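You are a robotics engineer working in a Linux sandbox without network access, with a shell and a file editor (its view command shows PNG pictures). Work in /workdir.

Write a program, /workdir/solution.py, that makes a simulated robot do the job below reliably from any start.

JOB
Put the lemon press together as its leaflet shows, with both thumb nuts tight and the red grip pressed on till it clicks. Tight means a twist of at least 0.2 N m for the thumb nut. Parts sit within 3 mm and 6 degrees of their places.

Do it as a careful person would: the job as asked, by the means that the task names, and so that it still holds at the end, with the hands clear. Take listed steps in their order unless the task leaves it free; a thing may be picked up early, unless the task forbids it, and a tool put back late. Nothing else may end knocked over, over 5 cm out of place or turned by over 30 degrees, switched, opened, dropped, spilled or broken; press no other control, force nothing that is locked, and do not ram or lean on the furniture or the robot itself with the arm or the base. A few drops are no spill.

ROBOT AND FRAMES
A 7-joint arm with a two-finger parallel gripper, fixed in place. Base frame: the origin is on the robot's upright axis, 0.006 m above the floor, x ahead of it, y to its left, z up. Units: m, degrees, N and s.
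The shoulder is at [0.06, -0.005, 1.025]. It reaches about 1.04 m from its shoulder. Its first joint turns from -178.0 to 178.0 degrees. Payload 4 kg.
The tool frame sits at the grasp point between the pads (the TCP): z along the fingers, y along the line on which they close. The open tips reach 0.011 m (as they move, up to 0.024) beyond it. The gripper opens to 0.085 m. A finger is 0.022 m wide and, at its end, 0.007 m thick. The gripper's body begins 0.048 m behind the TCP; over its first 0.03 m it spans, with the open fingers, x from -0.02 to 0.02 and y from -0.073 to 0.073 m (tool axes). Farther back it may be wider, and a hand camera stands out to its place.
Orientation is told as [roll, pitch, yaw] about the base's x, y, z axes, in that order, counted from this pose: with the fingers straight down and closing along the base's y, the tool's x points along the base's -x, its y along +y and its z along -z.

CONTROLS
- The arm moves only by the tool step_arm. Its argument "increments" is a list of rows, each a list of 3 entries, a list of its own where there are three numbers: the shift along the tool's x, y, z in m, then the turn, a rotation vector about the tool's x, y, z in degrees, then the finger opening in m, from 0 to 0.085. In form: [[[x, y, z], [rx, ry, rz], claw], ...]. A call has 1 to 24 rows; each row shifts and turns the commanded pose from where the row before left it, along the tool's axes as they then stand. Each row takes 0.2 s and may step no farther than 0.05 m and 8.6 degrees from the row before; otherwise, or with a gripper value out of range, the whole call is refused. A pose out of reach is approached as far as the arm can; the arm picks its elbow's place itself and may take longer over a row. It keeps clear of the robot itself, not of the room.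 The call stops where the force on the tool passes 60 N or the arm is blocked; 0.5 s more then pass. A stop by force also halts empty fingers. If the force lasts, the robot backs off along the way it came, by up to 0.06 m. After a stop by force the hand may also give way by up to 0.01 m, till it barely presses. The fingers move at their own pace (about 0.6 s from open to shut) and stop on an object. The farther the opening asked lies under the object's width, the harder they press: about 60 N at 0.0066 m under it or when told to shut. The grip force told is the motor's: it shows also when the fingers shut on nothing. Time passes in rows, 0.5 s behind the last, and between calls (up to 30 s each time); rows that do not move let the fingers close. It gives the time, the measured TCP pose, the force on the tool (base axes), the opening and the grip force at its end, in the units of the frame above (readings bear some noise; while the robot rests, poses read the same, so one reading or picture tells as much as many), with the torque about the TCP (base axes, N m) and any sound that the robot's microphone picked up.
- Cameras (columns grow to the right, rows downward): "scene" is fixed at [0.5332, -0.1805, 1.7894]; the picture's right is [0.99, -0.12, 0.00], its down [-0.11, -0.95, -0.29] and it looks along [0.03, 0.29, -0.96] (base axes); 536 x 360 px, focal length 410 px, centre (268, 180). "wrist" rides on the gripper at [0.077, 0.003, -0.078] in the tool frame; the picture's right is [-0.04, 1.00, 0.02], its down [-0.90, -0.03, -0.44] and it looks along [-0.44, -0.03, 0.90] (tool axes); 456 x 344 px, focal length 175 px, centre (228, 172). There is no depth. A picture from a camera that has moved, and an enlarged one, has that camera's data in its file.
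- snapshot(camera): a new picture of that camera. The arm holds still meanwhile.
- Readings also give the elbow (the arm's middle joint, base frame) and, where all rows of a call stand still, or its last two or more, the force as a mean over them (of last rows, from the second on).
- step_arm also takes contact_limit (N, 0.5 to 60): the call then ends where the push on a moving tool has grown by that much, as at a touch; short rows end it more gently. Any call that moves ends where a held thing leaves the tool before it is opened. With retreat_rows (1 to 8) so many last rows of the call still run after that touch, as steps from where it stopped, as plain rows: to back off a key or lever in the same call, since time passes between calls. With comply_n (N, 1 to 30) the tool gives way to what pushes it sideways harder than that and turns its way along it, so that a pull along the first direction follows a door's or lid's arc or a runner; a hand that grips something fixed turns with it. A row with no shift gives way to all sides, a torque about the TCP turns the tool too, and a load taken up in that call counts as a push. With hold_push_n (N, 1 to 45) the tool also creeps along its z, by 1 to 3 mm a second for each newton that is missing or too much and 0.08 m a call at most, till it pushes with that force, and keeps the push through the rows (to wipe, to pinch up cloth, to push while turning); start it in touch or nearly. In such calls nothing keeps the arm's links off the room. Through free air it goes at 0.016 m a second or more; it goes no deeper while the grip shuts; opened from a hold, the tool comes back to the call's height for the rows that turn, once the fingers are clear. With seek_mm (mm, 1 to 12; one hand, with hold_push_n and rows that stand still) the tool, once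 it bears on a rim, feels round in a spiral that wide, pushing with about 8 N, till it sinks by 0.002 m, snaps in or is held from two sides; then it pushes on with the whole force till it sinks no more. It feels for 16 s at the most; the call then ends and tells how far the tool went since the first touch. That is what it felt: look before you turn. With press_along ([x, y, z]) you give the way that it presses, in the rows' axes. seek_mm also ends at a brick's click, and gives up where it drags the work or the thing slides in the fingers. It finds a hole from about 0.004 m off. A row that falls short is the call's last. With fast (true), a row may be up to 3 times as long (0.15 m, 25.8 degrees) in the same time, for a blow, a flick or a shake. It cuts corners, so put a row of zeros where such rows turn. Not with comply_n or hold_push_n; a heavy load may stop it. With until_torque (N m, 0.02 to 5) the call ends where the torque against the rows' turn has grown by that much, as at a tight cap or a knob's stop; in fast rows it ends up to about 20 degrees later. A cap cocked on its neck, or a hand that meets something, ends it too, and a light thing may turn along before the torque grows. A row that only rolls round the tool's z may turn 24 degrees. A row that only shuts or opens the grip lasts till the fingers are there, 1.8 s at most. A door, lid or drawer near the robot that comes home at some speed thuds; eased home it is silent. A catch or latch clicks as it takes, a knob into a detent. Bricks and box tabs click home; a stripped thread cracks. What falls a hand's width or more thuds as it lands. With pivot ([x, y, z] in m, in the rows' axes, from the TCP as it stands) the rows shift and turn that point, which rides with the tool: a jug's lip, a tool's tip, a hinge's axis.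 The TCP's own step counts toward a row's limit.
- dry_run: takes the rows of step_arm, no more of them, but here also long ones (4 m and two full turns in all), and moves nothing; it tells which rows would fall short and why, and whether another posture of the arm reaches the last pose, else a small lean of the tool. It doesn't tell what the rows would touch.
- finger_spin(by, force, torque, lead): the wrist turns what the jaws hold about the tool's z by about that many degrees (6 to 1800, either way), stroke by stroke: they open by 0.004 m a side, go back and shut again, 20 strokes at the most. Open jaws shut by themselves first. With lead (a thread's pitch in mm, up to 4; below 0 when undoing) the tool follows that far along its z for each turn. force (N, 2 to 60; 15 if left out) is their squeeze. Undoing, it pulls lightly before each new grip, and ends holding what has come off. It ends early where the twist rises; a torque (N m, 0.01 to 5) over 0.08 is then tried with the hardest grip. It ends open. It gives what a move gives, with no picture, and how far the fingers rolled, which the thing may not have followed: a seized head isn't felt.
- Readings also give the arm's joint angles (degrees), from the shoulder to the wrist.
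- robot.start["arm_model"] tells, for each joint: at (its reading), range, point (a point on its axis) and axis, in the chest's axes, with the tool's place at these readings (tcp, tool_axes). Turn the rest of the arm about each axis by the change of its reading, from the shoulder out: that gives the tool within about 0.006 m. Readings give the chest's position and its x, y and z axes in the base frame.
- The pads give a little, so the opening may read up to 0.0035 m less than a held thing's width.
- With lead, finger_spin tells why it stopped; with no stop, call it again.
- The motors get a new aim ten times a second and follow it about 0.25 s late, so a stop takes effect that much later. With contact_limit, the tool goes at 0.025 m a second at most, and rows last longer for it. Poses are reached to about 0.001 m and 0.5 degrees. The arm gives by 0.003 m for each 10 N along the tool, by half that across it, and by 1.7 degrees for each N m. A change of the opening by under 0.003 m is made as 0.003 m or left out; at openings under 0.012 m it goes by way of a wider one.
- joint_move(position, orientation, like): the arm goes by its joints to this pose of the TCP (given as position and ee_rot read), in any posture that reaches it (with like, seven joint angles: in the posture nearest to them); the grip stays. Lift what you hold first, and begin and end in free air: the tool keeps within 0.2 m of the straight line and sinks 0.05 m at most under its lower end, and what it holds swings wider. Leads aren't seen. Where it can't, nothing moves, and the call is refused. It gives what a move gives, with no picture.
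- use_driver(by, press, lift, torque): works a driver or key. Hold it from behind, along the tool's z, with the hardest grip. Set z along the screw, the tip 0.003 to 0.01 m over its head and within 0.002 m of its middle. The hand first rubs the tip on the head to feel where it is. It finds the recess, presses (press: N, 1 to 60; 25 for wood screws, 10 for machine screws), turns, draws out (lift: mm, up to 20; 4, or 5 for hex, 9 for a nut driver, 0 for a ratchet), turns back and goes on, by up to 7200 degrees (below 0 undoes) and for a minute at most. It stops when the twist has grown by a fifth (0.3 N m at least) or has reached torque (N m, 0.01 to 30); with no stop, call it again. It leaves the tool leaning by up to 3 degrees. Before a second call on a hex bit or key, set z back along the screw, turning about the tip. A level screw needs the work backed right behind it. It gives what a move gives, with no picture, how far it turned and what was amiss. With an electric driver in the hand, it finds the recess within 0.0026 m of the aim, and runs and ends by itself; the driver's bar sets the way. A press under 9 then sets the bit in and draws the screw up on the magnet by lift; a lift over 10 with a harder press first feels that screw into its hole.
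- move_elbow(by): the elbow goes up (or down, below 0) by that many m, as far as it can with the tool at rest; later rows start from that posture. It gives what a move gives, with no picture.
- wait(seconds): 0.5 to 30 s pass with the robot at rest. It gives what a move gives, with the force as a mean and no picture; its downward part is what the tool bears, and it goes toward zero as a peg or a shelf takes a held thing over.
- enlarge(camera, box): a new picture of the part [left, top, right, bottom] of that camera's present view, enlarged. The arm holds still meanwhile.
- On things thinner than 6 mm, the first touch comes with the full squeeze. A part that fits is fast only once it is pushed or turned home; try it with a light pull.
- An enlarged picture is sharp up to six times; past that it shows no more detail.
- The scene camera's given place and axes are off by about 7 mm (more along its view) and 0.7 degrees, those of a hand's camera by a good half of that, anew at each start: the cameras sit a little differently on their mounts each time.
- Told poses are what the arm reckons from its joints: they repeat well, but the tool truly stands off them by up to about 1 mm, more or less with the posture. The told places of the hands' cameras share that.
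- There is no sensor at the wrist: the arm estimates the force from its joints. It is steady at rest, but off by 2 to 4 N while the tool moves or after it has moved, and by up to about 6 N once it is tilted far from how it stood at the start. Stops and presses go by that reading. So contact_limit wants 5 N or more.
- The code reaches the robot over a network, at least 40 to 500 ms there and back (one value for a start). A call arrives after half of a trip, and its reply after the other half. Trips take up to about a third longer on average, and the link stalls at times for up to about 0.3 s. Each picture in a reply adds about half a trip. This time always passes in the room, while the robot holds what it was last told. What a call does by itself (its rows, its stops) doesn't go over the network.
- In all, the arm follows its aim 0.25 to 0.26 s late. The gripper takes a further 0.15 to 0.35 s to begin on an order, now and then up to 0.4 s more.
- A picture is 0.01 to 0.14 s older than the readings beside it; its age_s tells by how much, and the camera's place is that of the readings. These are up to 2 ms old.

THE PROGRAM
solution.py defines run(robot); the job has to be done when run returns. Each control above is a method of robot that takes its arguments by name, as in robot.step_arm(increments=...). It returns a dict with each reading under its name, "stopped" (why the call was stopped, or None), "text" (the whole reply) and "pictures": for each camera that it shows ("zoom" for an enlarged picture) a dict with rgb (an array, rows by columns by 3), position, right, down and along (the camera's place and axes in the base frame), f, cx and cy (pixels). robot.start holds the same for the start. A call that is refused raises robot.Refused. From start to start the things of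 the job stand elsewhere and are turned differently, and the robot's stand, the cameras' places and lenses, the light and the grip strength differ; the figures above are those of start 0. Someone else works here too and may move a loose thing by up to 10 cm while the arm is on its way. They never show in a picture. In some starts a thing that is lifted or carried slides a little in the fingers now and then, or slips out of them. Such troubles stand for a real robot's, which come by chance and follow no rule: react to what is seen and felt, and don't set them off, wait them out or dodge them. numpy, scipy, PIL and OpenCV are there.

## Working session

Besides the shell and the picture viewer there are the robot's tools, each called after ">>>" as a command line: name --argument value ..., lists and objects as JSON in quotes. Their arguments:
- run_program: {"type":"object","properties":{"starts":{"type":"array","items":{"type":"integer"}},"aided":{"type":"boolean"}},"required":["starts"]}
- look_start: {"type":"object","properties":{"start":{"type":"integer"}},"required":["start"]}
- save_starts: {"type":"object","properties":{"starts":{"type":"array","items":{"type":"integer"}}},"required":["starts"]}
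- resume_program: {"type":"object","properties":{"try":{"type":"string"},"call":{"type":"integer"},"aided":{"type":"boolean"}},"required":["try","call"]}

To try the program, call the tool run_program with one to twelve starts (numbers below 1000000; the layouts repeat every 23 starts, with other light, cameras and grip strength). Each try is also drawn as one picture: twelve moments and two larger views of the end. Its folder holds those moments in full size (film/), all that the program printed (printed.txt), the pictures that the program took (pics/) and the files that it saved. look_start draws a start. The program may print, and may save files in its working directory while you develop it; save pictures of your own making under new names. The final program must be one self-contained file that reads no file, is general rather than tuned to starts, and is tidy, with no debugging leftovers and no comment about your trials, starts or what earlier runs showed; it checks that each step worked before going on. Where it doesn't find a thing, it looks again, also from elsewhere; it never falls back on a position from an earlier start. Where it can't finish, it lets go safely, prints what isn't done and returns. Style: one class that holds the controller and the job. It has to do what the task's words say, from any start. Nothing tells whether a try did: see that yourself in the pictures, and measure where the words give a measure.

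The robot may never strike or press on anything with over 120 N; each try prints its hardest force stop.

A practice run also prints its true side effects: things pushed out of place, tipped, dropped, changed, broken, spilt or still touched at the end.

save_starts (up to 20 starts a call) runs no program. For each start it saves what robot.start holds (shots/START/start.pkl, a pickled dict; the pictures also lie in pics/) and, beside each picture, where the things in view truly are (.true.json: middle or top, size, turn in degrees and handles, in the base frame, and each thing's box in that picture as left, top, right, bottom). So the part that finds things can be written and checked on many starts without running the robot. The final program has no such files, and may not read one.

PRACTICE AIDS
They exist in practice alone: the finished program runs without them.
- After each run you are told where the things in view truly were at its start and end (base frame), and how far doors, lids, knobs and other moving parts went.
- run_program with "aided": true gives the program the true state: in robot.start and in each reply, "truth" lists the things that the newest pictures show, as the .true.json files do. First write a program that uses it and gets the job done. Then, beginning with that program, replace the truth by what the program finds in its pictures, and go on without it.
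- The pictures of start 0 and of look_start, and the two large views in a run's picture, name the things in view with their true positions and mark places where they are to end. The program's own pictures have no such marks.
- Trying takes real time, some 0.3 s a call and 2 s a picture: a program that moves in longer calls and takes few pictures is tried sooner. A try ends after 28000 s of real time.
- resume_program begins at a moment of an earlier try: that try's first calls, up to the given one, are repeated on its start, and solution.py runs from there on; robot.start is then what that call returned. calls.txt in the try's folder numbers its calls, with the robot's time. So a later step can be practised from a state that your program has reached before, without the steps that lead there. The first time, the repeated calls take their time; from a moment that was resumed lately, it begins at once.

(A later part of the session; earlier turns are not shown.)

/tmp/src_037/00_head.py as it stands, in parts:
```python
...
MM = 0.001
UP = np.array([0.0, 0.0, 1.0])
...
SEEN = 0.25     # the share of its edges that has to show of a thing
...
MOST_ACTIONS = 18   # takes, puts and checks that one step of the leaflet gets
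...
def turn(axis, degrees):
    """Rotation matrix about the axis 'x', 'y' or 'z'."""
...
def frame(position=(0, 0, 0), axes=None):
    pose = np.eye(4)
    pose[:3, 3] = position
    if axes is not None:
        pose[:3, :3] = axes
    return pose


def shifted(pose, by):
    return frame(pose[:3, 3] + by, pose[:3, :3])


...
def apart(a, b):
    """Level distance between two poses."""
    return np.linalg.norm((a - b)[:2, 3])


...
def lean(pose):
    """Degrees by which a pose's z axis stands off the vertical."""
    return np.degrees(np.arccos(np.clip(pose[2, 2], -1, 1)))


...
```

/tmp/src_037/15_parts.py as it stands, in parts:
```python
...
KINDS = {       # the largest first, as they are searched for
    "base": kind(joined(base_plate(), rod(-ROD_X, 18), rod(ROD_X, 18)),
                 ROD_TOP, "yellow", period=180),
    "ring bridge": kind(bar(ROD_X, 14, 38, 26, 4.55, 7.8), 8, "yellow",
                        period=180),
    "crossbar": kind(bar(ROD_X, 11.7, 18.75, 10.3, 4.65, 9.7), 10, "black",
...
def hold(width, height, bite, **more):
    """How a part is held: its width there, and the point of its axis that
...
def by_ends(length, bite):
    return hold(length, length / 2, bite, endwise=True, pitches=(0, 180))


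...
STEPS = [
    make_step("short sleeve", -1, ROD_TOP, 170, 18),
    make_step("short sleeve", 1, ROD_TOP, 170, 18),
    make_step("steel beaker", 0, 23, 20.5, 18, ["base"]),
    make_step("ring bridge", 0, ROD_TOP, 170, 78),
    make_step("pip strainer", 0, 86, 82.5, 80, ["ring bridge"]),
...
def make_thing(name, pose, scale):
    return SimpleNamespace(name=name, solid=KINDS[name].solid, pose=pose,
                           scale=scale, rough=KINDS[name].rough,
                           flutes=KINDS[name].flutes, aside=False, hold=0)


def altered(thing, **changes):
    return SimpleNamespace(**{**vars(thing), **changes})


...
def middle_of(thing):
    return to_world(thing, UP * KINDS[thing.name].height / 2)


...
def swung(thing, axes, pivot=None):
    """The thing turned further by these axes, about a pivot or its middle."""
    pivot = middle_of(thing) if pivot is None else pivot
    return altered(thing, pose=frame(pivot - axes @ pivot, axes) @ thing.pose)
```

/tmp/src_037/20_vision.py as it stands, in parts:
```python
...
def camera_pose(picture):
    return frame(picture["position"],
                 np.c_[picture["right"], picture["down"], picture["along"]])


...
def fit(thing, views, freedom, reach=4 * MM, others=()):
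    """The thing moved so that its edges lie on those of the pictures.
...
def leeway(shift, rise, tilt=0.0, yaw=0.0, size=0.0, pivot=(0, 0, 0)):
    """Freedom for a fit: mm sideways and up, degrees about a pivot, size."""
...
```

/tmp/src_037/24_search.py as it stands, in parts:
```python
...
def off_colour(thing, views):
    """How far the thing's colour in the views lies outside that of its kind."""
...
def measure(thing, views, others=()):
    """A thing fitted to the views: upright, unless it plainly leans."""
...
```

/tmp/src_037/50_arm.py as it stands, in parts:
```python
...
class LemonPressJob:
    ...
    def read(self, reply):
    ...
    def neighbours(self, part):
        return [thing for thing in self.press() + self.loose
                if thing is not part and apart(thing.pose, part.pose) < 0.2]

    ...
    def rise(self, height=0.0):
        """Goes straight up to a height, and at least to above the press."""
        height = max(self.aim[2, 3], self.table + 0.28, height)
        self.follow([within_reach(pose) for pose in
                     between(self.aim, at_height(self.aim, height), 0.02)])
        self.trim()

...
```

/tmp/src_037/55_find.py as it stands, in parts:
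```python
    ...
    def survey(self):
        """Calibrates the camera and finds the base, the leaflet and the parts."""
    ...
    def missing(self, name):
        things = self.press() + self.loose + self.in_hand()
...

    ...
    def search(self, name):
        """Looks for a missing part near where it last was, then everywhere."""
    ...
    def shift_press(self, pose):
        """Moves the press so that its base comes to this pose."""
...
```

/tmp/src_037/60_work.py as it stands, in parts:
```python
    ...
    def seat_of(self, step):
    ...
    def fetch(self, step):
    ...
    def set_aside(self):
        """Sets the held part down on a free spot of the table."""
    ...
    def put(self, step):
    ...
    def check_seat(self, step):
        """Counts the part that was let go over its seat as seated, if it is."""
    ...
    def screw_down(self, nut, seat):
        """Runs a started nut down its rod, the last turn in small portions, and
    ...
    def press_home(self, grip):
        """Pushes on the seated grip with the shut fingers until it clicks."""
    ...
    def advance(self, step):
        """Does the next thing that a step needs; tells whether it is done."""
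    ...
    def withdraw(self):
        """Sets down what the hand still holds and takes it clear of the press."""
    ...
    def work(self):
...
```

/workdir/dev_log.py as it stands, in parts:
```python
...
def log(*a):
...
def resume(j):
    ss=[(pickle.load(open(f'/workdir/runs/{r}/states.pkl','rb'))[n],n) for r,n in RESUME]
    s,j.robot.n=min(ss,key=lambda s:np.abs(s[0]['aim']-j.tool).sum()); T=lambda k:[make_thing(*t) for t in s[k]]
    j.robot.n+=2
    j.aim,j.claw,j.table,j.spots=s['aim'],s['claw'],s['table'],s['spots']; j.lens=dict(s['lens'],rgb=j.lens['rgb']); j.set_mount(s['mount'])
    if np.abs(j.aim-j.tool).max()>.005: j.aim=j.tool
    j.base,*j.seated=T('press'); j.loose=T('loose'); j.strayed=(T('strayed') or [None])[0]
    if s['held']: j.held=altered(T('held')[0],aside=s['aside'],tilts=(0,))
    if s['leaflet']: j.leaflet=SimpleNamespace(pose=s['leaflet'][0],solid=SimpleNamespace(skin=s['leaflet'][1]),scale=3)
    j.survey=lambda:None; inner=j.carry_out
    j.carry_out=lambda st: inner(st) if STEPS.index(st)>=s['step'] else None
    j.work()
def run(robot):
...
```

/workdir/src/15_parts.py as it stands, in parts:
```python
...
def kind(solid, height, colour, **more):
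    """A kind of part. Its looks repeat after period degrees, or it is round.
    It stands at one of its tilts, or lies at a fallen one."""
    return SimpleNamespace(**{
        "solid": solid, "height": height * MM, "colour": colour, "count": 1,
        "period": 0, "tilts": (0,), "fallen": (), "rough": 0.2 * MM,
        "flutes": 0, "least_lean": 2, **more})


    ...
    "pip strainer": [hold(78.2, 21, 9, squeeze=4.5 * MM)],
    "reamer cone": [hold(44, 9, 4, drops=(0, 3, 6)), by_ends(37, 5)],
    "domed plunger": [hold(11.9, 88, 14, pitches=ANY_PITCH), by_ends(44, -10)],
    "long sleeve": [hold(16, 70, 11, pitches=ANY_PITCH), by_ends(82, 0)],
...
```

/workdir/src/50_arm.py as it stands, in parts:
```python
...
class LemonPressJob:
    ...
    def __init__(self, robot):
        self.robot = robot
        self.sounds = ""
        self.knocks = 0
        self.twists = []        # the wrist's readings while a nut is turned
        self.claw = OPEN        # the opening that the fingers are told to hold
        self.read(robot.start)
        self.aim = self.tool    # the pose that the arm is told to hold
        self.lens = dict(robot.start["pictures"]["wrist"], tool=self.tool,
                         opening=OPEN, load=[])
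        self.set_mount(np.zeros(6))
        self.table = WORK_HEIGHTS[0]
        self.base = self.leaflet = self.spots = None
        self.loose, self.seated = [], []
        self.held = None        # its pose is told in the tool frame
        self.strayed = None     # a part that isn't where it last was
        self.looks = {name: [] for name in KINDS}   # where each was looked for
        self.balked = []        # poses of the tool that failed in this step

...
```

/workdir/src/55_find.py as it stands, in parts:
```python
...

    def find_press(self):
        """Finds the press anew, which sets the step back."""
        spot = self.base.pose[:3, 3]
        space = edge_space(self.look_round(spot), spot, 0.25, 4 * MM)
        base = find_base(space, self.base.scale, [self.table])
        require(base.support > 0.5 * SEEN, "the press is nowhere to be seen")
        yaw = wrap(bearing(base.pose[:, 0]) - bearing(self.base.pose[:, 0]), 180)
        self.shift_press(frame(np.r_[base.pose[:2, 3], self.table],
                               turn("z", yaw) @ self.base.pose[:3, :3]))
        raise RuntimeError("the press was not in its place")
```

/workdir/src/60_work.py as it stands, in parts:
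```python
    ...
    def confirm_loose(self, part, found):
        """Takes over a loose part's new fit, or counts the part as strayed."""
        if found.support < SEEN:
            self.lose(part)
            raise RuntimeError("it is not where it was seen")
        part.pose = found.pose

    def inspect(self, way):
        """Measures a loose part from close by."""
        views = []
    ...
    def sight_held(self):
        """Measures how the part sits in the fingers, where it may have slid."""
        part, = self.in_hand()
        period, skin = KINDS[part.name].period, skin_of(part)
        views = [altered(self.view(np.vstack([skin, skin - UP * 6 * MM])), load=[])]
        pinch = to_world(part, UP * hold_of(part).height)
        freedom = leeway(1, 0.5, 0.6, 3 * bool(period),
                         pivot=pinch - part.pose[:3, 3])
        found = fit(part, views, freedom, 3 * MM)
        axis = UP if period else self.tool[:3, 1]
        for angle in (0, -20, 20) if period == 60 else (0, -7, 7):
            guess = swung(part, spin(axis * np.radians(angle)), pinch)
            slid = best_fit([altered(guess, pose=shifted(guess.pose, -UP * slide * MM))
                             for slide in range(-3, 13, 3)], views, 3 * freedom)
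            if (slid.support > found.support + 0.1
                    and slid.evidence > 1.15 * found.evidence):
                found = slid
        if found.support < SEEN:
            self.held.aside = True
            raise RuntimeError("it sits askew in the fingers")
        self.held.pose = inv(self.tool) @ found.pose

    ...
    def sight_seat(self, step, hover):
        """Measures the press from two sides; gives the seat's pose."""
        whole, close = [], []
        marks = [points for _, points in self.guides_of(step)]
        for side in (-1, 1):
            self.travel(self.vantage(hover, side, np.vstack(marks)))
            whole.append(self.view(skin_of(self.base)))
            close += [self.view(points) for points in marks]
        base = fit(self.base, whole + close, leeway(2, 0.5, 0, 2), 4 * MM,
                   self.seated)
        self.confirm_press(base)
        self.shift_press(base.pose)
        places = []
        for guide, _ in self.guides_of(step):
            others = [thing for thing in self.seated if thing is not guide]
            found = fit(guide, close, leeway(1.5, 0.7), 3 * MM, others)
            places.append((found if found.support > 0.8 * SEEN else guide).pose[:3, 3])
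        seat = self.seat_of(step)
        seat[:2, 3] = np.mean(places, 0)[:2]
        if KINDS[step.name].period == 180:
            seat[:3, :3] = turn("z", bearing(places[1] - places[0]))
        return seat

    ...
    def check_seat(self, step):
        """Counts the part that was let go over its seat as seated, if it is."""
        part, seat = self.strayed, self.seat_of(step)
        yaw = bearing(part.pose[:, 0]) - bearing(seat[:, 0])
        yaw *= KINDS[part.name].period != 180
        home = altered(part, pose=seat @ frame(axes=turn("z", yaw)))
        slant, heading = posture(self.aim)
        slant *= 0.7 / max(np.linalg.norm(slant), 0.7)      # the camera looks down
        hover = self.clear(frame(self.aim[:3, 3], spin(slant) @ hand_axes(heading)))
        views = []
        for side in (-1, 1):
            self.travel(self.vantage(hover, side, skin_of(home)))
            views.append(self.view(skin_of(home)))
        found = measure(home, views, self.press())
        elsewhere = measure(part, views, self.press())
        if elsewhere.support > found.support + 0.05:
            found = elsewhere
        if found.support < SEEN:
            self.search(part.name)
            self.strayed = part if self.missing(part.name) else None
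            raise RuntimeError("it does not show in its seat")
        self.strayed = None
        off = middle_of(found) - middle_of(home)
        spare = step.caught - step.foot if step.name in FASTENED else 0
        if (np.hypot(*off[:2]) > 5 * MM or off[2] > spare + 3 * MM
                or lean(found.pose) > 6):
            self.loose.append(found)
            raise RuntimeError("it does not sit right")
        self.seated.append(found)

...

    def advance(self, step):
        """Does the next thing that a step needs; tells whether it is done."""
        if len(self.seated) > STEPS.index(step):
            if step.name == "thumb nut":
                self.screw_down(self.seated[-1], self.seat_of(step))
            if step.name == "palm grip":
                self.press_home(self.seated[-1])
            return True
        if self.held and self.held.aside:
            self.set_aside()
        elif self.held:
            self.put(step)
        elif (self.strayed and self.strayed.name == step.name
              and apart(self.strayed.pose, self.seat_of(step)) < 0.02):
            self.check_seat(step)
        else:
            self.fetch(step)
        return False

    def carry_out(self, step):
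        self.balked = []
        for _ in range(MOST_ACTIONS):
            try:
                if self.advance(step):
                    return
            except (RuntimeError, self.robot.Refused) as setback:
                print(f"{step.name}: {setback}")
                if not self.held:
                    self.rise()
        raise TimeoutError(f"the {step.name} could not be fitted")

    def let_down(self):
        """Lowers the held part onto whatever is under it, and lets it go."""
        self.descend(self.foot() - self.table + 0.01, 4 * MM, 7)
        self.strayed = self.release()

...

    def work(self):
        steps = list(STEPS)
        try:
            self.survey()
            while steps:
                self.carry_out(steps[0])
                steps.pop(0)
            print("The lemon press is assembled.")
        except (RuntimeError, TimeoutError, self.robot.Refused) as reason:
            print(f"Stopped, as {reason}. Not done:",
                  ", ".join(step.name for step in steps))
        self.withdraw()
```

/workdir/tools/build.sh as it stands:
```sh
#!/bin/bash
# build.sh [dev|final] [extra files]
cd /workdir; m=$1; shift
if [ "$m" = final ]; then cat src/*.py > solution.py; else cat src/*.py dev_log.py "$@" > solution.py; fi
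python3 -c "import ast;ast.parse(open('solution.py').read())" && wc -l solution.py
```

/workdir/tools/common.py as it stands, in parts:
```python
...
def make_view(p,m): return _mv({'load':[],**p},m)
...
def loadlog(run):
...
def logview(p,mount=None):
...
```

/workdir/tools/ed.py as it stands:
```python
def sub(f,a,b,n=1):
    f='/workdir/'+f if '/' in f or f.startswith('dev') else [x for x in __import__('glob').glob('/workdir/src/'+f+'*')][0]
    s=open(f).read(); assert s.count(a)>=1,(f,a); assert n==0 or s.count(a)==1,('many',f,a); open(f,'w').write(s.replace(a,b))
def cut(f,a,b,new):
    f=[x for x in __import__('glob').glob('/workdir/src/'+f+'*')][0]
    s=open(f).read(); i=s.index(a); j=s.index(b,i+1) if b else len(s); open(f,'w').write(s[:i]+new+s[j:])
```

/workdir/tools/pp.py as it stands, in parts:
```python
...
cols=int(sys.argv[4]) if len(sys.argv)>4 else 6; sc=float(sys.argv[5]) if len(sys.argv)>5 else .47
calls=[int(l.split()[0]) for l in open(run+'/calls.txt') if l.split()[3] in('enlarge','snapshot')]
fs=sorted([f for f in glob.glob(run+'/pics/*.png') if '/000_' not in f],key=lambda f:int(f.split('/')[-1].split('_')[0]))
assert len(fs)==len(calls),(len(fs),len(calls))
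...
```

```bash
cd /workdir; for s in 16 39; do grep -A22 "insert drop" runs/038_start$s/log.txt | tail -23 | grep -v best_fit | cut -c1-330; echo; done; cat > solution.py <<'E'
import numpy as np
def run(robot):
    def show(r):
        print({k:r.get(k) for k in ('time','position','ee_rot','contact_force','torque','opening','grasp_force','stopped')})
        print([(t['name'],t['centre'],t['tilt'],t['foot_top_z']) for t in r.get('truth') or [] if t['name'] in ('pip strainer','reamer cone')])
    show(robot.start)
    show(robot.enlarge(camera='wrist',box=[130,130,340,290]))
    show(robot.wait(seconds=1))
E
```

```text
#254 t367 travel<inspect n19 [812.  -29.3 850. ] e[ 0.2 -0.4  0.3] 0.1 F[-1  0  1] o60.1 g0 [-16  57 -14  61 -11  40  48] 
#256 t368 travel<inspect n4 [851.4 -98.4 850.1] e[-0.1 -0.1  0.4] 0.2 F[-1 -1  1] o60.1 g0 [-19  65 -14  42 -11  52  51] 
--
  insert drop 0.006
#276 t396 descend<insert n19 [540.8 177.8 872.8] e[-0.  -0.1 -0.4] 0.1 F[ 0 -1 -1] o42.5 g19 
  sight_held.fit reamer cone p130 d=[-0.3  0.2 -0.1] r=[0. 0. 0.] lean 0 sup 0.48 weak 0.23 ev 22 vs truth [-1.9 -0.2 -3.7] tilt 0
#278 t397 settle<insert n1 [540.9 177.9 873.4] e[ 0.2 -0.1  0.2] 0.1 F[ 0 -1 -1] o42.5 g19 
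#279 t400 descend<insert n8 [540.9 177.8 862.2] e[ 0.2 -0.2 -0.1] 0.2 F[1 0 1] o42.5 g19 
  foot 95.818 of 90.0
#280 t401 set_claw<release n1 [540.9 177.8 862.2] e[ 0.2 -0.2 -0.1] 0.2 F[1 0 2] o48.4 g0 
  cone release: tool-vs-strainer [-1.6  0.3 43.3] cone [-0.9  0.9 15.8] slant [ 1.96 -9.24  0.  ] scale 0.994 [{'name': 'pip strainer', 'centre': [0.541, 0.178, 0.83], 'size': [0.078, 0.078, 0.024], 'yaw': -21.0, 'tilt': 0, 'foot_top_z': [0.818, 0.842]}] [{'name': 'reamer cone', 'centre': [0.542, 0.178, 0.846], 'size': [0.043, 0
#282 t403 draw_off<_draw_off n6 [540.5 177.7 907.3] e[-0.2 -0.3  0.5] 0.2 F[-2  0  1] o48.4 g0 
  after [{'name': 'pip strainer', 'centre': [0.541, 0.178, 0.83], 'size': [0.078, 0.078, 0.024], 'yaw': -21.0, 'tilt': 0, 'foot_top_z': [0.818, 0.842]}] [{'name': 'reamer cone', 'centre': [0.542, 0.178, 0.846], 'size': [0.043, 0.043, 0.037], 'yaw': -89.0, 'tilt': 0, 'foot_top_z': [0.828, 0.865]}]
#284 t405 travel<check_seat n5 [520.2 127.  932.8] e[-0.5 -0.8  0.5] 0.2 F[-1  0  0] o48.4 g0 [ 16  23   0 101   1  47  -4] 
#286 t407 travel<check_seat n5 [502.  215.8 931.9] e[-0.1  0.  -0.5] 0.2 F[-1 -1  0] o48.4 g0 [ 28  25   0  98   3  48 -18] 
  check_seat.measure reamer cone p134 d=[-0.6  0.7 -0.2] r=[-0.   0.   0.1] lean 0 sup 0.64 weak 0.54 ev 73 vs truth [-0.8  0.4  1.4] tilt 0
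  check_seat.measure reamer cone p134 d=[-0.1  0.3 -5.7] r=[ 0.1 -0.1 -0. ] lean 0 sup 0.65 weak 0.54 ev 74 vs truth [-0.7  0.4  1.6] tilt 0
#288 t409 rise<retreat n5 [ 501.8  216.  1020.7] e[-0.3  0.2  0.4] 0.1 F[0 0 1] o48.4 g0 
#289 t412 travel<retreat n8 [ 413.4  184.2 1149.9] e[ 0.9  0.2 -0.1] 0.1 F[-1 -1  0] o85.3 g0 [25 12 -4 74  1 94  0] 
real 449.025 cpu 50.681

  insert drop 0.006
#306 t392 descend<insert n19 [541.3 175.8 872.3] e[ 0.7 -0.1 -0.1] 0.0 F[ 1 -1  2] o42.4 g40 
  sight_held.fit reamer cone p145 d=[-0.  -0.2 -0.1] r=[-0.  0. -0.] lean 0 sup 0.55 weak 0.24 ev 25 vs truth [-1.  -1.2 -2.5] tilt 0
#308 t393 settle<insert n1 [541.4 175.8 872.4] e[0.8 0.1 0.1] 0.2 F[ 1 -1  2] o42.4 g40 
#309 t394 settle<insert n1 [540.2 176.  872.4] e[-0.5  0.3  0.1] 0.2 F[2 0 2] o42.4 g39 
#310 t395 settle<insert n1 [540.4 175.  872.1] e[-0.2 -0.6 -0.2] 0.2 F[1 0 2] o42.4 g40 
#311 t395 settle<insert n1 [541.  175.3 872.4] e[ 0.3 -0.3  0.1] 0.3 F[ 1 -1  1] o42.4 g40 
#312 t398 descend<insert n8 [541.4 175.5 860.7] e[ 0.7 -0.1 -0.5] 0.3 F[ 0 -1  1] o42.4 g40 
  foot 95.364 of 90.0
#313 t399 set_claw<release n1 [541.3 175.6 860.8] e[ 0.6 -0.  -0.4] 0.3 F[ 0 -1  1] o49.3 g0 
  cone release: tool-vs-strainer [-0.3 -1.1 43.3] cone [ 0.8  0.1 15.7] slant [ 6.9  -6.89  0.  ] scale 0.998 [{'name': 'pip strainer', 'centre': [0.542, 0.177, 0.83], 'size': [0.078, 0.078, 0.024], 'yaw': 39.0, 'tilt': 0, 'foot_top_z': [0.818, 0.841]}] [{'name': 'reamer cone', 'centre': [0.541, 0.176, 0.846], 'size': [0.043, 0.
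#315 t401 draw_off<_draw_off n6 [540.7 175.3 906.3] e[ 0.  -0.3  0.3] 0.3 F[ 0 -1  1] o49.3 g0 
  after [{'name': 'pip strainer', 'centre': [0.542, 0.177, 0.83], 'size': [0.078, 0.078, 0.024], 'yaw': 39.0, 'tilt': 0, 'foot_top_z': [0.818, 0.841]}] [{'name': 'reamer cone', 'centre': [0.541, 0.176, 0.846], 'size': [0.043, 0.043, 0.037], 'yaw': -60.0, 'tilt': 0, 'foot_top_z': [0.828, 0.865]}]
#317 t403 travel<check_seat n5 [549.4 122.3 931.4] e[ 0.8  0.2 -0.2] 0.3 F[ 0 -1  2] o49.3 g0 [ 30  28  29  95 -24  54  50] 
#319 t405 travel<check_seat n5 [488.6 188.8 932.5] e[ 0.4 -0.1  0.6] 0.3 F[-1  0  2] o49.3 g0 [ 43  24  30 103 -22  50  40] 
  check_seat.measure reamer cone p149 d=[-0.3 -1.1 -0.4] r=[-0.  0. -0.] lean 0 sup 0.64 weak 0.51 ev 73 vs truth [0.3 0.2 0.1] tilt 0
  check_seat.measure reamer cone p149 d=[-0.8 -0.1 -5.4] r=[-0.  -0.3  0.1] lean 0 sup 0.64 weak 0.50 ev 73 vs truth [0.3 0.3 0.4] tilt 0
#321 t406 rise<retreat n5 [ 488.7  189.4 1017.6] e[ 0.3  0.6 -0.3] 0.3 F[0 1 1] o49.3 g0 
#322 t408 travel<retreat n7 [ 430.3  144.6 1150. ] e[-0.5 -0.4  0. ] 0.2 F[ 1 -2  1] o85.1 g0 [50 12 38 75 -8 95  9] 
real 453.895 cpu 55.961
```

>>> resume_program --try "037_start16" --call 281 --aided true

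```text
start 16: the program ran to its end; ended at 395 s after 2 calls; force stops 0; side effects: press cone is still touched; picture: runs/039_start16/film.png
truly, at the start (base frame, m): lemon press base middle [0.542, 0.177, 0.833], turned 27.0 degrees; steel beaker middle [0.582, -0.045, 0.776], turned -50.0 degrees; short sleeve middle [0.338, 0.26, 0.78], turned -82.0 degrees; short sleeve middle [0.446, 0.38, 0.78], turned -123.0 degrees; ring bridge middle [0.276, 0.395, 0.762], turned 38.0 degrees; pip strainer middle [0.664, -0.123, 0.762], turned -107.0 degrees; reamer cone middle [0.832, -0.062, 0.769], turned -100.0 degrees; domed plunger middle [0.706, 0.075, 0.81], turned -113.0 degrees; long sleeve middle [0.406, 0.351, 0.791], turned -4.0 degrees; long sleeve middle [0.407, 0.403, 0.791], turned -44.0 degrees; crossbar middle [0.217, 0.433, 0.763], turned -131.0 degrees; guide bush middle [0.858, 0.093, 0.748], turned -33.0 degrees; thumb nut middle [0.332, 0.565, 0.758], turned 160.0 degrees; thumb nut middle [0.469, 0.545, 0.746], turned 73.0 degrees; palm grip middle [0.75, -0.082, 0.765], turned -143.0 degrees; peg board middle [0.319, 0.424, 0.752], turned -42.0 degrees
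truly, at the end (base frame, m): lemon press base middle [0.542, 0.177, 0.833], turned 27.0 degrees; short sleeve middle [0.603, 0.208, 0.786], turned -99.0 degrees; ring bridge middle [0.542, 0.177, 0.82], turned 27.0 degrees; pip strainer middle [0.542, 0.178, 0.83], turned -111.0 degrees; reamer cone middle [0.542, 0.176, 0.849], turned -27.0 degrees; domed plunger middle [0.706, 0.075, 0.81], turned -113.0 degrees; long sleeve middle [0.406, 0.351, 0.791], turned -4.0 degrees; long sleeve middle [0.407, 0.403, 0.791], turned -44.0 degrees; crossbar middle [0.217, 0.433, 0.763], turned -131.0 degrees; guide bush middle [0.858, 0.093, 0.748], turned -33.0 degrees; thumb nut middle [0.332, 0.565, 0.758], turned 160.0 degrees; thumb nut middle [0.469, 0.545, 0.746], turned 73.0 degrees; palm grip middle [0.75, -0.082, 0.765], turned -143.0 degrees; draining board middle [0.702, -0.026, 0.744], turned -53.0 degrees; lemon press leaflet middle [0.797, 0.399, 0.87], turned -47.0 degrees; peg board middle [0.319, 0.424, 0.752], turned -42.0 degrees
{'time': 393.3, 'position': [0.5406, 0.1724, 0.8544], 'ee_rot': [-0.2, 16.8, -107.4], 'contact_force': [-0.2, -0.2, 1.5], 'torque': [-0.01, 0.11, -0.06], 'opening': 0.0425, 'grasp_force': 19.0, 'stopped': "stopped in row 4: the force on the tool changed by as much as was asked; the commanded pose now lies on the row's line, as far along as the tool got"}
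[('pip strainer', [0.542, 0.178, 0.83], 0, [0.818, 0.842]), ('reamer cone', [0.542, 0.176, 0.849], 7, [0.827, 0.87])]
{'time': None, 'position': None, 'ee_rot': None, 'contact_force': None, 'torque': None, 'opening': None, 'grasp_force': None, 'stopped': None}
[('pip strainer', [0.542, 0.178, 0.83], 0, [0.818, 0.842]), ('reamer cone', [0.542, 0.176, 0.849], 7, [0.827, 0.87])]
{'time': 395.3, 'position': [0.5405, 0.1725, 0.8544], 'ee_rot': [-0.2, 16.8, -107.4], 'contact_force': [-0.3, 0.0, 1.0], 'torque': [-0.03, 0.13, -0.06], 'opening': 0.0425, 'grasp_force': 18.7, 'stopped': None}
[('pip strainer', [0.542, 0.178, 0.83], 0, [0.818, 0.842]), ('reamer cone', [0.542, 0.176, 0.849], 7, [0.827, 0.87])]
```

```bash
cd /workdir && cp solution.py /tmp/peek.py; tools/build.sh final; ls runs | tail -2
```

```text
2269 solution.py
038_start39
039_start16
```

```bash
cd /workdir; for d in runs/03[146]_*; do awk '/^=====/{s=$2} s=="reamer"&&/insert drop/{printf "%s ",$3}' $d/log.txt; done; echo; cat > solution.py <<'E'
import numpy as np
from scipy.spatial.transform import Rotation
def run(robot):
    R=Rotation.from_euler('xyz',robot.start['ee_rot'],degrees=True).as_matrix()@np.diag([-1.,1,-1])
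    def go(dz,claw,n=1):
        r=robot.step_arm(increments=[[(R.T@[0,0,dz]).tolist(),[0,0,0],claw]]*n)
        t=robot.enlarge(camera='wrist',box=[130,130,340,290]).get('truth') or []
        print(dz*n,claw,r['position'],r['contact_force'],r['opening'],r['grasp_force'],[(x['centre'],x['tilt']) for x in t if x['name'] in ('pip strainer','reamer cone')])
    go(0,.0487); go(.005,.0487,3); go(-.005,.0487,3)
    for c in (.052,.056): go(0,c); go(.005,c,3); go(-.005,c,3)
E
```

```text
0.006 0.006 0.006 0.006 0.006 0.006 0.0 0.006 0.0 0.006 0.006 0.0 0.006 0.006 0.006 0.006 0.006 0.006 0.006 0.0 0.006 0.006 
```

>>> resume_program --try "037_start16" --call 281 --aided true

```text
start 16: the program ran to its end; ended at 408 s after 18 calls; force stops 0; side effects: press cone is still touched; press strainer is still touched; picture: runs/040_start16/film.png
truly, at the start (base frame, m): lemon press base middle [0.542, 0.177, 0.833], turned 27.0 degrees; steel beaker middle [0.582, -0.045, 0.776], turned -50.0 degrees; short sleeve middle [0.338, 0.26, 0.78], turned -82.0 degrees; short sleeve middle [0.446, 0.38, 0.78], turned -123.0 degrees; ring bridge middle [0.276, 0.395, 0.762], turned 38.0 degrees; pip strainer middle [0.664, -0.123, 0.762], turned -107.0 degrees; reamer cone middle [0.832, -0.062, 0.769], turned -100.0 degrees; domed plunger middle [0.706, 0.075, 0.81], turned -113.0 degrees; long sleeve middle [0.406, 0.351, 0.791], turned -4.0 degrees; long sleeve middle [0.407, 0.403, 0.791], turned -44.0 degrees; crossbar middle [0.217, 0.433, 0.763], turned -131.0 degrees; guide bush middle [0.858, 0.093, 0.748], turned -33.0 degrees; thumb nut middle [0.332, 0.565, 0.758], turned 160.0 degrees; thumb nut middle [0.469, 0.545, 0.746], turned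 73.0 degrees; palm grip middle [0.75, -0.082, 0.765], turned -143.0 degrees; peg board middle [0.319, 0.424, 0.752], turned -42.0 degrees
truly, at the end (base frame, m): lemon press base middle [0.542, 0.177, 0.833], turned 27.0 degrees; short sleeve middle [0.603, 0.208, 0.786], turned -99.0 degrees; ring bridge middle [0.542, 0.177, 0.82], turned 27.0 degrees; pip strainer middle [0.542, 0.177, 0.83], turned -111.0 degrees; reamer cone middle [0.542, 0.177, 0.847], turned -27.0 degrees; domed plunger middle [0.706, 0.075, 0.81], turned -113.0 degrees; long sleeve middle [0.406, 0.351, 0.791], turned -4.0 degrees; long sleeve middle [0.407, 0.403, 0.791], turned -44.0 degrees; crossbar middle [0.217, 0.433, 0.763], turned -131.0 degrees; guide bush middle [0.858, 0.093, 0.748], turned -33.0 degrees; thumb nut middle [0.332, 0.565, 0.758], turned 160.0 degrees; thumb nut middle [0.469, 0.545, 0.746], turned 73.0 degrees; palm grip middle [0.75, -0.082, 0.765], turned -143.0 degrees; draining board middle [0.702, -0.026, 0.744], turned -53.0 degrees; lemon press leaflet middle [0.797, 0.399, 0.87], turned -47.0 degrees; peg board middle [0.319, 0.424, 0.752], turned -42.0 degrees
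0 0.0487 [0.5404, 0.1726, 0.8545] [-0.3, 0.2, 0.8] 0.0487 0.0 [([0.542, 0.177, 0.83], 0), ([0.542, 0.177, 0.847], 0)]
0.015 0.0487 [0.5405, 0.1729, 0.8691] [-0.4, 0.4, -0.6] 0.0487 0.0 [([0.542, 0.177, 0.844], 1), ([0.542, 0.177, 0.861], 1)]
-0.015 0.0487 [0.5402, 0.1726, 0.8541] [1.3, -1.6, 1.1] 0.0487 0.1 [([0.542, 0.177, 0.83], 0), ([0.542, 0.177, 0.846], 0)]
0 0.052 [0.54, 0.1725, 0.8541] [1.2, -1.4, 0.9] 0.0521 0.0 [([0.542, 0.177, 0.83], 1), ([0.542, 0.177, 0.847], 1)]
0.015 0.052 [0.5402, 0.1725, 0.8691] [-0.1, -0.8, -0.2] 0.0521 0.2 [([0.542, 0.177, 0.844], 1), ([0.542, 0.177, 0.861], 1)]
-0.015 0.052 [0.5403, 0.1723, 0.8541] [-1.2, -0.6, 1.8] 0.0521 0.1 [([0.542, 0.177, 0.83], 0), ([0.542, 0.177, 0.846], 0)]
0 0.056 [0.54, 0.1723, 0.8539] [-1.2, -0.4, 1.4] 0.0564 0.1 [([0.542, 0.177, 0.83], 1), ([0.542, 0.177, 0.847], 1)]
0.015 0.056 [0.5398, 0.1723, 0.8693] [-1.1, -2.0, -0.3] 0.0564 0.2 [([0.542, 0.177, 0.845], 1), ([0.542, 0.176, 0.862], 1)]
-0.015 0.056 [0.5399, 0.1726, 0.8543] [0.1, 1.6, 1.2] 0.0564 0.1 [([0.542, 0.177, 0.83], 1), ([0.542, 0.177, 0.847], 1)]
```

```bash
cd /workdir && cp solution.py /tmp/peek2.py; tools/build.sh final; ls runs | tail -1; ls runs/040*/pics
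```

```text
2269 solution.py
040_start16
320_zoom.json
320_zoom.png
322_zoom.json
322_zoom.png
324_zoom.json
324_zoom.png
326_zoom.json
326_zoom.png
328_zoom.json
328_zoom.png
330_zoom.json
330_zoom.png
332_zoom.json
332_zoom.png
334_zoom.json
334_zoom.png
336_zoom.json
336_zoom.png
```

```bash
cd /workdir; cat > solution.py <<'E'
import numpy as np
from scipy.spatial.transform import Rotation
def run(robot):
    R=Rotation.from_euler('xyz',robot.start['ee_rot'],degrees=True).as_matrix()@np.diag([-1.,1,-1])
    def go(dz,claw,n=1):
        return robot.step_arm(increments=[[(R.T@[0,0,dz]).tolist(),[0,0,0],claw]]*n)
    for up in range(0,9,2):
        out=[]
        for c in (.046,.0475,.049,.051,.053):
            r=go(0,c); go(.005,c,3)
            t=robot.enlarge(camera='wrist',box=[130,130,340,290]).get('truth') or []
            out.append((r['opening'],[x['centre'][2] for x in t if x['name']=='pip strainer']))
            go(-.005,c,3); go(0,.042)
        print(r['position'][2],*out); go(.002,.042)
E
cat > /tmp/s1.py <<'E'
exec(open('/workdir/tools/common.py').read())
rows=[]
for run in sorted(glob.glob('/workdir/runs/036_*')+glob.glob('/workdir/runs/031_*')):
    L=pickle.load(open(run+'/log.pkl','rb'))
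    for tag,g in itertools.groupby(L,key=lambda p:p['tag']):
        g=list(g); kind_=tag.split()[-1]
        if kind_ not in('sight_seat','check_seat'): continue
        V=[logview(p) for p in g[-6:]]; nxt=L[min(len(L)-1,[i for i,p in enumerate(L) if p is g[-1]][0]+1)]
        P=[make_thing(*t) for t in nxt['press']]
        if kind_=='check_seat' and len(P)==len(V[-1].press): continue
        base,seated=P[0],P[1:]; c=[]
        if seated: c.append((1,seated[-1],P[:-1]))
        if len(seated)<14 and kind_=='sight_seat':
            s=STEPS[len(seated)]; c.append((0,make_thing(s.name,base.pose@frame(np.array([s.x,0,s.foot])*base.scale),base.scale),P))
        for pos,t,o in c:
            f=fit(t,V,leeway(1.5,.7),3*MM,o) if pos else measure(t,V,o)
            rows.append((kind_,t.name,pos,f.support,f.odds,f.evidence,f.weakest,off_colour(f,[altered(v,load=v.load+o) for v in V]),run[-8:]))
    del L
pickle.dump(rows,open('/tmp/s1.pkl','wb'))
E
(python3 /tmp/s1.py > /tmp/s1.out 2>&1 &)
```

```text
(no output)
```

>>> resume_program --try "037_start16" --call 281 --aided true

```text
start 16: the program ran to its end; ended at 537 s after 130 calls; force stops 0; side effects: the hand isn't clear of press bridge; picture: runs/041_start16/film.png
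truly, at the start (base frame, m): lemon press base middle [0.542, 0.177, 0.833], turned 27.0 degrees; steel beaker middle [0.582, -0.045, 0.776], turned -50.0 degrees; short sleeve middle [0.338, 0.26, 0.78], turned -82.0 degrees; short sleeve middle [0.446, 0.38, 0.78], turned -123.0 degrees; ring bridge middle [0.276, 0.395, 0.762], turned 38.0 degrees; pip strainer middle [0.664, -0.123, 0.762], turned -107.0 degrees; reamer cone middle [0.832, -0.062, 0.769], turned -100.0 degrees; domed plunger middle [0.706, 0.075, 0.81], turned -113.0 degrees; long sleeve middle [0.406, 0.351, 0.791], turned -4.0 degrees; long sleeve middle [0.407, 0.403, 0.791], turned -44.0 degrees; crossbar middle [0.217, 0.433, 0.763], turned -131.0 degrees; guide bush middle [0.858, 0.093, 0.748], turned -33.0 degrees; thumb nut middle [0.332, 0.565, 0.758], turned 160.0 degrees; thumb nut middle [0.469, 0.545, 0.746], turned 73.0 degrees; palm grip middle [0.75, -0.082, 0.765], turned -143.0 degrees; peg board middle [0.319, 0.424, 0.752], turned -42.0 degrees
truly, at the end (base frame, m): lemon press base middle [0.542, 0.177, 0.833], turned 27.0 degrees; short sleeve middle [0.603, 0.208, 0.786], turned -99.0 degrees; ring bridge middle [0.543, 0.177, 0.82], turned 27.0 degrees; pip strainer middle [0.542, 0.177, 0.83], turned -109.0 degrees; reamer cone middle [0.541, 0.177, 0.846], turned -29.0 degrees; domed plunger middle [0.706, 0.075, 0.81], turned -113.0 degrees; long sleeve middle [0.406, 0.351, 0.791], turned -4.0 degrees; long sleeve middle [0.407, 0.403, 0.791], turned -44.0 degrees; crossbar middle [0.217, 0.433, 0.763], turned -131.0 degrees; guide bush middle [0.858, 0.093, 0.748], turned -33.0 degrees; thumb nut middle [0.332, 0.565, 0.758], turned 160.0 degrees; thumb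 nut middle [0.469, 0.545, 0.746], turned 73.0 degrees; palm grip middle [0.75, -0.082, 0.765], turned -143.0 degrees; draining board middle [0.702, -0.026, 0.744], turned -53.0 degrees; lemon press leaflet middle [0.797, 0.399, 0.87], turned -47.0 degrees; peg board middle [0.319, 0.424, 0.752], turned -42.0 degrees
0.8571 (0.0459, [0.83]) (0.0477, [0.844]) (0.0487, [0.845]) (0.0508, [0.83]) (0.0527, [0.83])
0.8564 (0.0459, [0.83]) (0.0477, [0.83]) (0.0484, [0.83]) (0.0505, [0.83]) (0.0527, [0.83])
0.8579 (0.0459, [0.83]) (0.048, [0.83]) (0.0487, [0.83]) (0.0512, [0.83]) (0.0533, [0.83])
0.8602 (0.0459, [0.83]) (0.0471, [0.83]) (0.0493, [0.83]) (0.0512, [0.83]) (0.0533, [0.83])
0.8623 (0.0465, [0.83]) (0.0471, [0.83]) (0.0493, [0.83]) (0.0512, [0.83]) (0.0533, [0.83])
```

```bash
cd /workdir && tools/build.sh final; while pgrep -f /tmp/s1.p[y] >/dev/null; do sleep 3; done; cat /tmp/s1.out; cat > /tmp/s2.py <<'E'
import pickle,numpy as np
R=pickle.load(open('/tmp/s1.pkl','rb'))
for k,pos in (('check_seat',1),('sight_seat',1),('sight_seat',0)):
    print(k,pos)
    for n in dict.fromkeys(r[1] for r in R):
        a=np.array([r[3:8] for r in R if r[:3]==(k,n,pos)])
        if len(a): print(f'  {n:14s}{len(a):3d} sup {a[:,0].min():.2f}..{a[:,0].max():.2f} odds {a[:,1].min():.0f}..{a[:,1].max():.0f} weak {a[:,3].min():.2f}..{a[:,3].max():.2f} col {a[:,4].min():.2f} {np.median(a[:,4]):.2f} {a[:,4].max():.2f}')
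E
python3 /tmp/s2.py
```

```text
2269 solution.py
check_seat 1
  short sleeve   32 sup 0.58..0.82 odds 17..58 weak 0.44..0.78 col 0.00 0.16 0.46
  steel beaker   16 sup 0.63..0.75 odds 51..83 weak 0.59..0.72 col 0.00 0.00 0.00
  ring bridge    16 sup 0.57..0.74 odds 53..142 weak 0.49..0.67 col 0.00 0.00 0.01
  pip strainer   16 sup 0.63..0.79 odds 76..148 weak 0.58..0.77 col 0.00 0.00 0.00
  reamer cone    16 sup 0.45..0.68 odds 0..26 weak 0.38..0.57 col 0.00 0.00 0.03
  domed plunger  15 sup 0.48..0.64 odds 12..73 weak 0.40..0.60 col 0.00 0.00 0.00
  long sleeve    30 sup 0.56..0.77 odds 11..31 weak 0.49..0.71 col 0.00 0.00 0.04
  crossbar       15 sup 0.47..0.64 odds 6..63 weak 0.35..0.49 col 0.00 0.00 0.00
  guide bush     15 sup 0.63..0.79 odds 25..48 weak 0.57..0.75 col 0.00 0.00 0.00
  thumb nut      30 sup 0.56..0.79 odds 11..36 weak 0.50..0.76 col 0.00 0.00 0.00
sight_seat 1
  short sleeve   32 sup 0.00..0.69 odds -15..48 weak 0.00..0.67 col 0.00 0.02 0.38
  steel beaker   16 sup 0.36..0.57 odds -26..39 weak 0.21..0.50 col 0.00 0.00 0.00
  ring bridge    16 sup 0.48..0.69 odds 26..215 weak 0.45..0.68 col 0.00 0.00 0.01
  pip strainer   16 sup 0.62..0.79 odds 155..280 weak 0.58..0.77 col 0.00 0.00 0.00
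  reamer cone    15 sup 0.37..0.54 odds -18..21 weak 0.29..0.42 col 0.00 0.00 0.04
  domed plunger  15 sup 0.34..0.50 odds -44..18 weak 0.22..0.45 col 0.00 0.00 0.00
  long sleeve    30 sup 0.00..0.60 odds -25..30 weak 0.00..0.56 col 0.00 0.00 0.24
  crossbar       15 sup 0.52..0.65 odds 60..153 weak 0.41..0.60 col 0.00 0.00 0.00
  guide bush     15 sup 0.00..0.66 odds 0..30 weak 0.00..0.62 col 0.00 0.00 0.78
  thumb nut      30 sup 0.00..0.62 odds -21..19 weak 0.00..0.57 col 0.00 0.00 0.46
sight_seat 0
  short sleeve   32 sup 0.00..0.19 odds -59..0 weak 0.00..0.07 col 0.00 0.31 0.44
  steel beaker   16 sup 0.04..0.14 odds -233..-162 weak 0.02..0.08 col 0.00 0.00 0.19
  ring bridge    16 sup 0.12..0.20 odds -174..-123 weak 0.07..0.16 col 0.00 0.00 0.03
  pip strainer   16 sup 0.10..0.36 odds -314..-38 weak 0.03..0.21 col 0.00 0.06 0.30
  reamer cone    16 sup 0.06..0.20 odds -88..-58 weak 0.03..0.13 col 0.35 0.60 1.44
  domed plunger  15 sup 0.12..0.21 odds -253..-192 weak 0.10..0.15 col 0.00 0.00 0.00
  long sleeve    30 sup 0.03..0.13 odds -74..-36 weak 0.01..0.08 col 0.00 0.00 0.09
  crossbar       15 sup 0.06..0.13 odds -215..-158 weak 0.03..0.11 col 0.00 0.08 0.23
  guide bush     15 sup 0.07..0.21 odds -162..-86 weak 0.05..0.13 col 0.22 0.42 2.07
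  thumb nut      30 sup 0.06..0.18 odds -82..-45 weak 0.04..0.13 col 0.00 0.00 0.27
  palm grip      15 sup 0.08..0.17 odds -77..-40 weak 0.02..0.08 col 0.12 0.33 0.41
```

```bash
cd /workdir && python3 - <<'E'
import glob,re,collections,numpy as np
D=collections.defaultdict(list)
for f in glob.glob('runs/0[23]*/log.txt'):
    if int(f[5:8])<25: continue
    ls=[l for l in open(f) if 'check_seat.measure' in l]
    for a,b in zip(ls[::2],ls[1::2]):
        m=max((re.search(r'measure (.*) p\d+.*sup (\S+) weak (\S+)',x).groups() for x in (a,b)),key=lambda m:float(m[1]))
        D[m[0]].append((round(float(m[1])+float(m[2]),2),float(m[1]),f[5:8]+'_'+f.split('start')[1][:-8]))
for k,v in D.items(): print(k,len(v),sorted(v)[:4])
E
cat > /tmp/s3.py <<'E'
exec(open('/workdir/tools/common.py').read())
import json
L=loadlog('038_16'); p=L[-1]; P=[make_thing(*t) for t in p['press']]; base=P[0]
run='/workdir/runs/037_start16'
calls=[int(l.split()[0]) for l in open(run+'/calls.txt') if l.split()[3] in('enlarge','snapshot')]
fs=sorted([f for f in glob.glob(run+'/pics/*.png') if '/000_' not in f],key=lambda f:int(f.split('/')[-1].split('_')[0]))
def V(c):
    f=fs[calls.index(c)]; q={k:np.array(v) for k,v in json.load(open(f[:-3]+'json')).items()}; q['rgb']=cv2.imread(f)[:,:,::-1]; q['opening']=.049
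    q['tool']=camera_pose(q)@inv(camera_pose(p))@p['tool']; return make_view(q,p['mount'])
s=STEPS[5]; t=make_thing(s.name,base.pose@frame(np.array([s.x,0,s.foot])*base.scale),base.scale)
vs=[V(285),V(287)]
for dz,a in itertools.product((0,3),(0,-7,7)):
    f=measure(swung(altered(t,pose=shifted(t.pose,UP*dz*MM)),turn('x',a)),vs,P); print(f.support.round(2),f.weakest.round(2),f.odds.round(),((middle_of(f)-middle_of(t))/MM).round(1),lean(f.pose).round(),round(off_colour(f,vs),2))
E
python3 /tmp/s3.py
```

```text
short sleeve 77 [(0.28, 0.25, '035_143'), (1.02, 0.58, '031_97'), (1.02, 0.59, '034_115'), (1.04, 0.6, '036_163')]
steel beaker 25 [(1.22, 0.63, '031_101'), (1.22, 0.65, '034_118'), (1.25, 0.65, '036_167'), (1.26, 0.66, '031_92')]
ring bridge 24 [(0.98, 0.55, '038_16'), (1.0, 0.55, '034_118'), (1.11, 0.57, '036_165'), (1.11, 0.62, '031_100')]
pip strainer 24 [(1.21, 0.63, '031_97'), (1.23, 0.63, '034_123'), (1.23, 0.65, '031_101'), (1.24, 0.64, '036_165')]
reamer cone 24 [(0.76, 0.43, '031_94'), (0.81, 0.45, '031_100'), (0.81, 0.49, '031_103'), (0.83, 0.46, '036_165')]
domed plunger 19 [(0.8, 0.46, '031_103'), (0.89, 0.49, '034_124'), (0.92, 0.5, '034_115'), (0.92, 0.51, '033_92')]
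long sleeve 36 [(0.67, 0.41, '034_118'), (0.74, 0.41, '034_124'), (0.96, 0.51, '034_118'), (1.04, 0.55, '034_115')]
crossbar 18 [(0.83, 0.5, '034_118'), (0.84, 0.47, '031_98'), (0.84, 0.48, '036_167'), (0.88, 0.48, '031_101')]
guide bush 17 [(1.19, 0.62, '036_165'), (1.22, 0.63, '031_101'), (1.28, 0.67, '031_94'), (1.36, 0.71, '036_168')]
thumb nut 34 [(0.99, 0.52, '034_115'), (1.06, 0.56, '031_101'), (1.13, 0.61, '036_165'), (1.19, 0.64, '031_103')]
palm grip 16 [(1.33, 0.72, '036_165'), (1.46, 0.75, '031_94'), (1.46, 0.75, '034_124'), (1.53, 0.79, '036_172')]
0.38 0.16 -5.0 [ 5.   1.2 -4.1] 0.0 0.1
0.37 0.15 -5.0 [ 5.1  1.1 -3.5] 0.0 0.1
0.4 0.19 -5.0 [ 2.6 -0.8 -2.1] 10.0 0.09
0.33 0.15 -9.0 [ 5.1  0.8 -2.3] 0.0 0.1
0.34 0.19 -12.0 [4.7 1.  0.7] 0.0 0.1
0.3 0.15 -11.0 [ 5.1  0.7 -2.1] 0.0 0.11
```

```bash
cd /workdir && cat > /tmp/e.py <<'E'
exec(open('/workdir/tools/ed.py').read())
sub('15','''    "reamer cone": [hold(44, 9, 4, drops=(0, 3, 6)), by_ends(37, 5)],
''','''    # Fingers that open any deeper in the strainer would wedge in it.
    "reamer cone": [hold(43.5, 9, 4, drops=(6,)), by_ends(37, 5)],
''')
sub('60','''        for angle in (0, -20, 20) if period == 60 else (0, -7, 7):
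''','''        most = 20 if period == 60 else 7 * (KINDS[part.name].least_lean < 7)
        for angle in dict.fromkeys((0, -most, most)):
''')
sub('15','''    It stands at one of its tilts, or lies at a fallen one."""''','''    It stands at one of its tilts, or lies at a fallen one. A lean of less than
    least_lean degrees doesn't show on it."""''')
sub('60','''        self.shift_press(base.pose)
        places = []
''','''        self.shift_press(base.pose)
        self.confirm_last(whole + close)
        places = []
''')
sub('55','''    def find_press(self):''','''    def confirm_last(self, views):
        """Goes back a step if the part that was seated last is plainly gone."""
        for part in self.seated[-1:]:
            found = fit(part, views, leeway(1.5, 0.7), 3 * MM, self.neighbours(part))
            if found.support < 0.8 * SEEN and found.odds < -50:
                self.strayed, self.held.aside = self.seated.pop(), True
                raise RuntimeError(f"the {part.name} has left its seat")

    def find_press(self):''')
sub('60','''        if found.support < SEEN:
            self.search(part.name)
            self.strayed = part if self.missing(part.name) else None
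            raise RuntimeError("it does not show in its seat")
        self.strayed = None
        off = middle_of(found) - middle_of(home)
''','''        off = middle_of(found) - middle_of(home)
        if found.support < SEEN or found.weakest < 0.8 * SEEN:
            self.search(part.name)
            self.strayed = part if self.missing(part.name) else None
            raise RuntimeError("it does not show in its seat")
        self.strayed = None
''')
sub('60','''        off = middle_of(found) - middle_of(home)
        if found.support < SEEN or''','''        if found.support < SEEN or''')
sub('60','''        self.strayed = None
        spare =''','''        self.strayed = None
        off = middle_of(found) - middle_of(home)
        spare =''')
cut('60','    def advance(self, step):','    def let_down','''    def advance(self, step):
        """Does the next thing that a step needs."""
        if len(self.seated) > self.done:
            if step.name == "thumb nut":
                self.screw_down(self.seated[-1], self.seat_of(step))
            if step.name == "palm grip":
                self.press_home(self.seated[-1])
            self.done, self.balked = self.done + 1, []
        elif self.held and self.held.aside:
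            self.set_aside()
        elif self.held:
            self.put(step)
        elif (self.strayed and self.strayed.name == step.name
              and apart(self.strayed.pose, self.seat_of(step)) < 0.02):
            self.check_seat(step)
        else:
            self.fetch(step)

    def assemble(self):
        actions = [0] * len(STEPS)
        while self.done < len(STEPS):
            step = STEPS[self.done]
            actions[self.done] += 1
            if actions[self.done] > MOST_ACTIONS:
                raise TimeoutError(f"the {step.name} could not be fitted")
            try:
                self.advance(step)
            except (RuntimeError, self.robot.Refused) as setback:
                print(f"{step.name}: {setback}")
                self.done = min(self.done, len(self.seated))
                if not self.held:
                    self.rise()

''')
cut('60','    def work(self):','','''    def work(self):
        try:
            self.survey()
            self.assemble()
            print("The lemon press is assembled.")
        except (RuntimeError, TimeoutError, self.robot.Refused) as reason:
            print(f"Stopped, as {reason}. Not done:",
                  ", ".join(step.name for step in STEPS[self.done:]))
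        self.withdraw()


''')
sub('50','''        self.loose, self.seated = [], []
''','''        self.loose, self.seated = [], []
        self.done = 0           # how many steps of the leaflet are finished
''')
sub('dev_log.py','''    j.survey=lambda:None; inner=j.carry_out
    j.carry_out=lambda st: inner(st) if STEPS.index(st)>=s['step'] else None
''','''    j.survey=lambda:None; j.done=s['step']
''')
E
python3 /tmp/e.py; python3 tools/unused.py; tools/build.sh final; grep -n "carry_out" dev_*.py | head; awk '$2>400 && $2<520' runs/037_start19/calls.txt | awk '{printf "%s%s ", $1,substr($4,1,1)}'; python3 tools/pp.py 037_19 285 345 7 .4
```

```text
unused ['__init__', 'run']
attrs set()
assemble UNDEFINED {'setback'}
work UNDEFINED {'reason'}
self undefined set()
2281 solution.py
dev_cone.py:12:_co=LemonPressJob.carry_out
dev_cone.py:16:LemonPressJob.carry_out=_carry
322s 323e 324s 325e 326s 327e 328s 329e 330s 331e 332s 333e 334s 335e 336s 337e 338s 339e 340s 341s 342e 343s 344s 345s 346e 347s 348e 349e 350s 351e 352e 353e 354s 355e 356s 357e 358s 359s 360s 361s 362s 363s 364e 365s 366e 367s 368e 369s 370e 371s 372e 373s 374s 375e 376s 377s 378s 379e 380s 381e 382e 383s 384e 385e 386e 387s 388e 389s 390e 391s 392s 393s 394s 395s 396s 397s 398s 399s 400e 401s 402e 403s 404e 405s 406e 407s 408e 409s 410s 411s 412e 413s 414s 415s 416e 417s 418e 419e 420s 421e 422e 423e 424s 425e 426s 427e 428s 
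```

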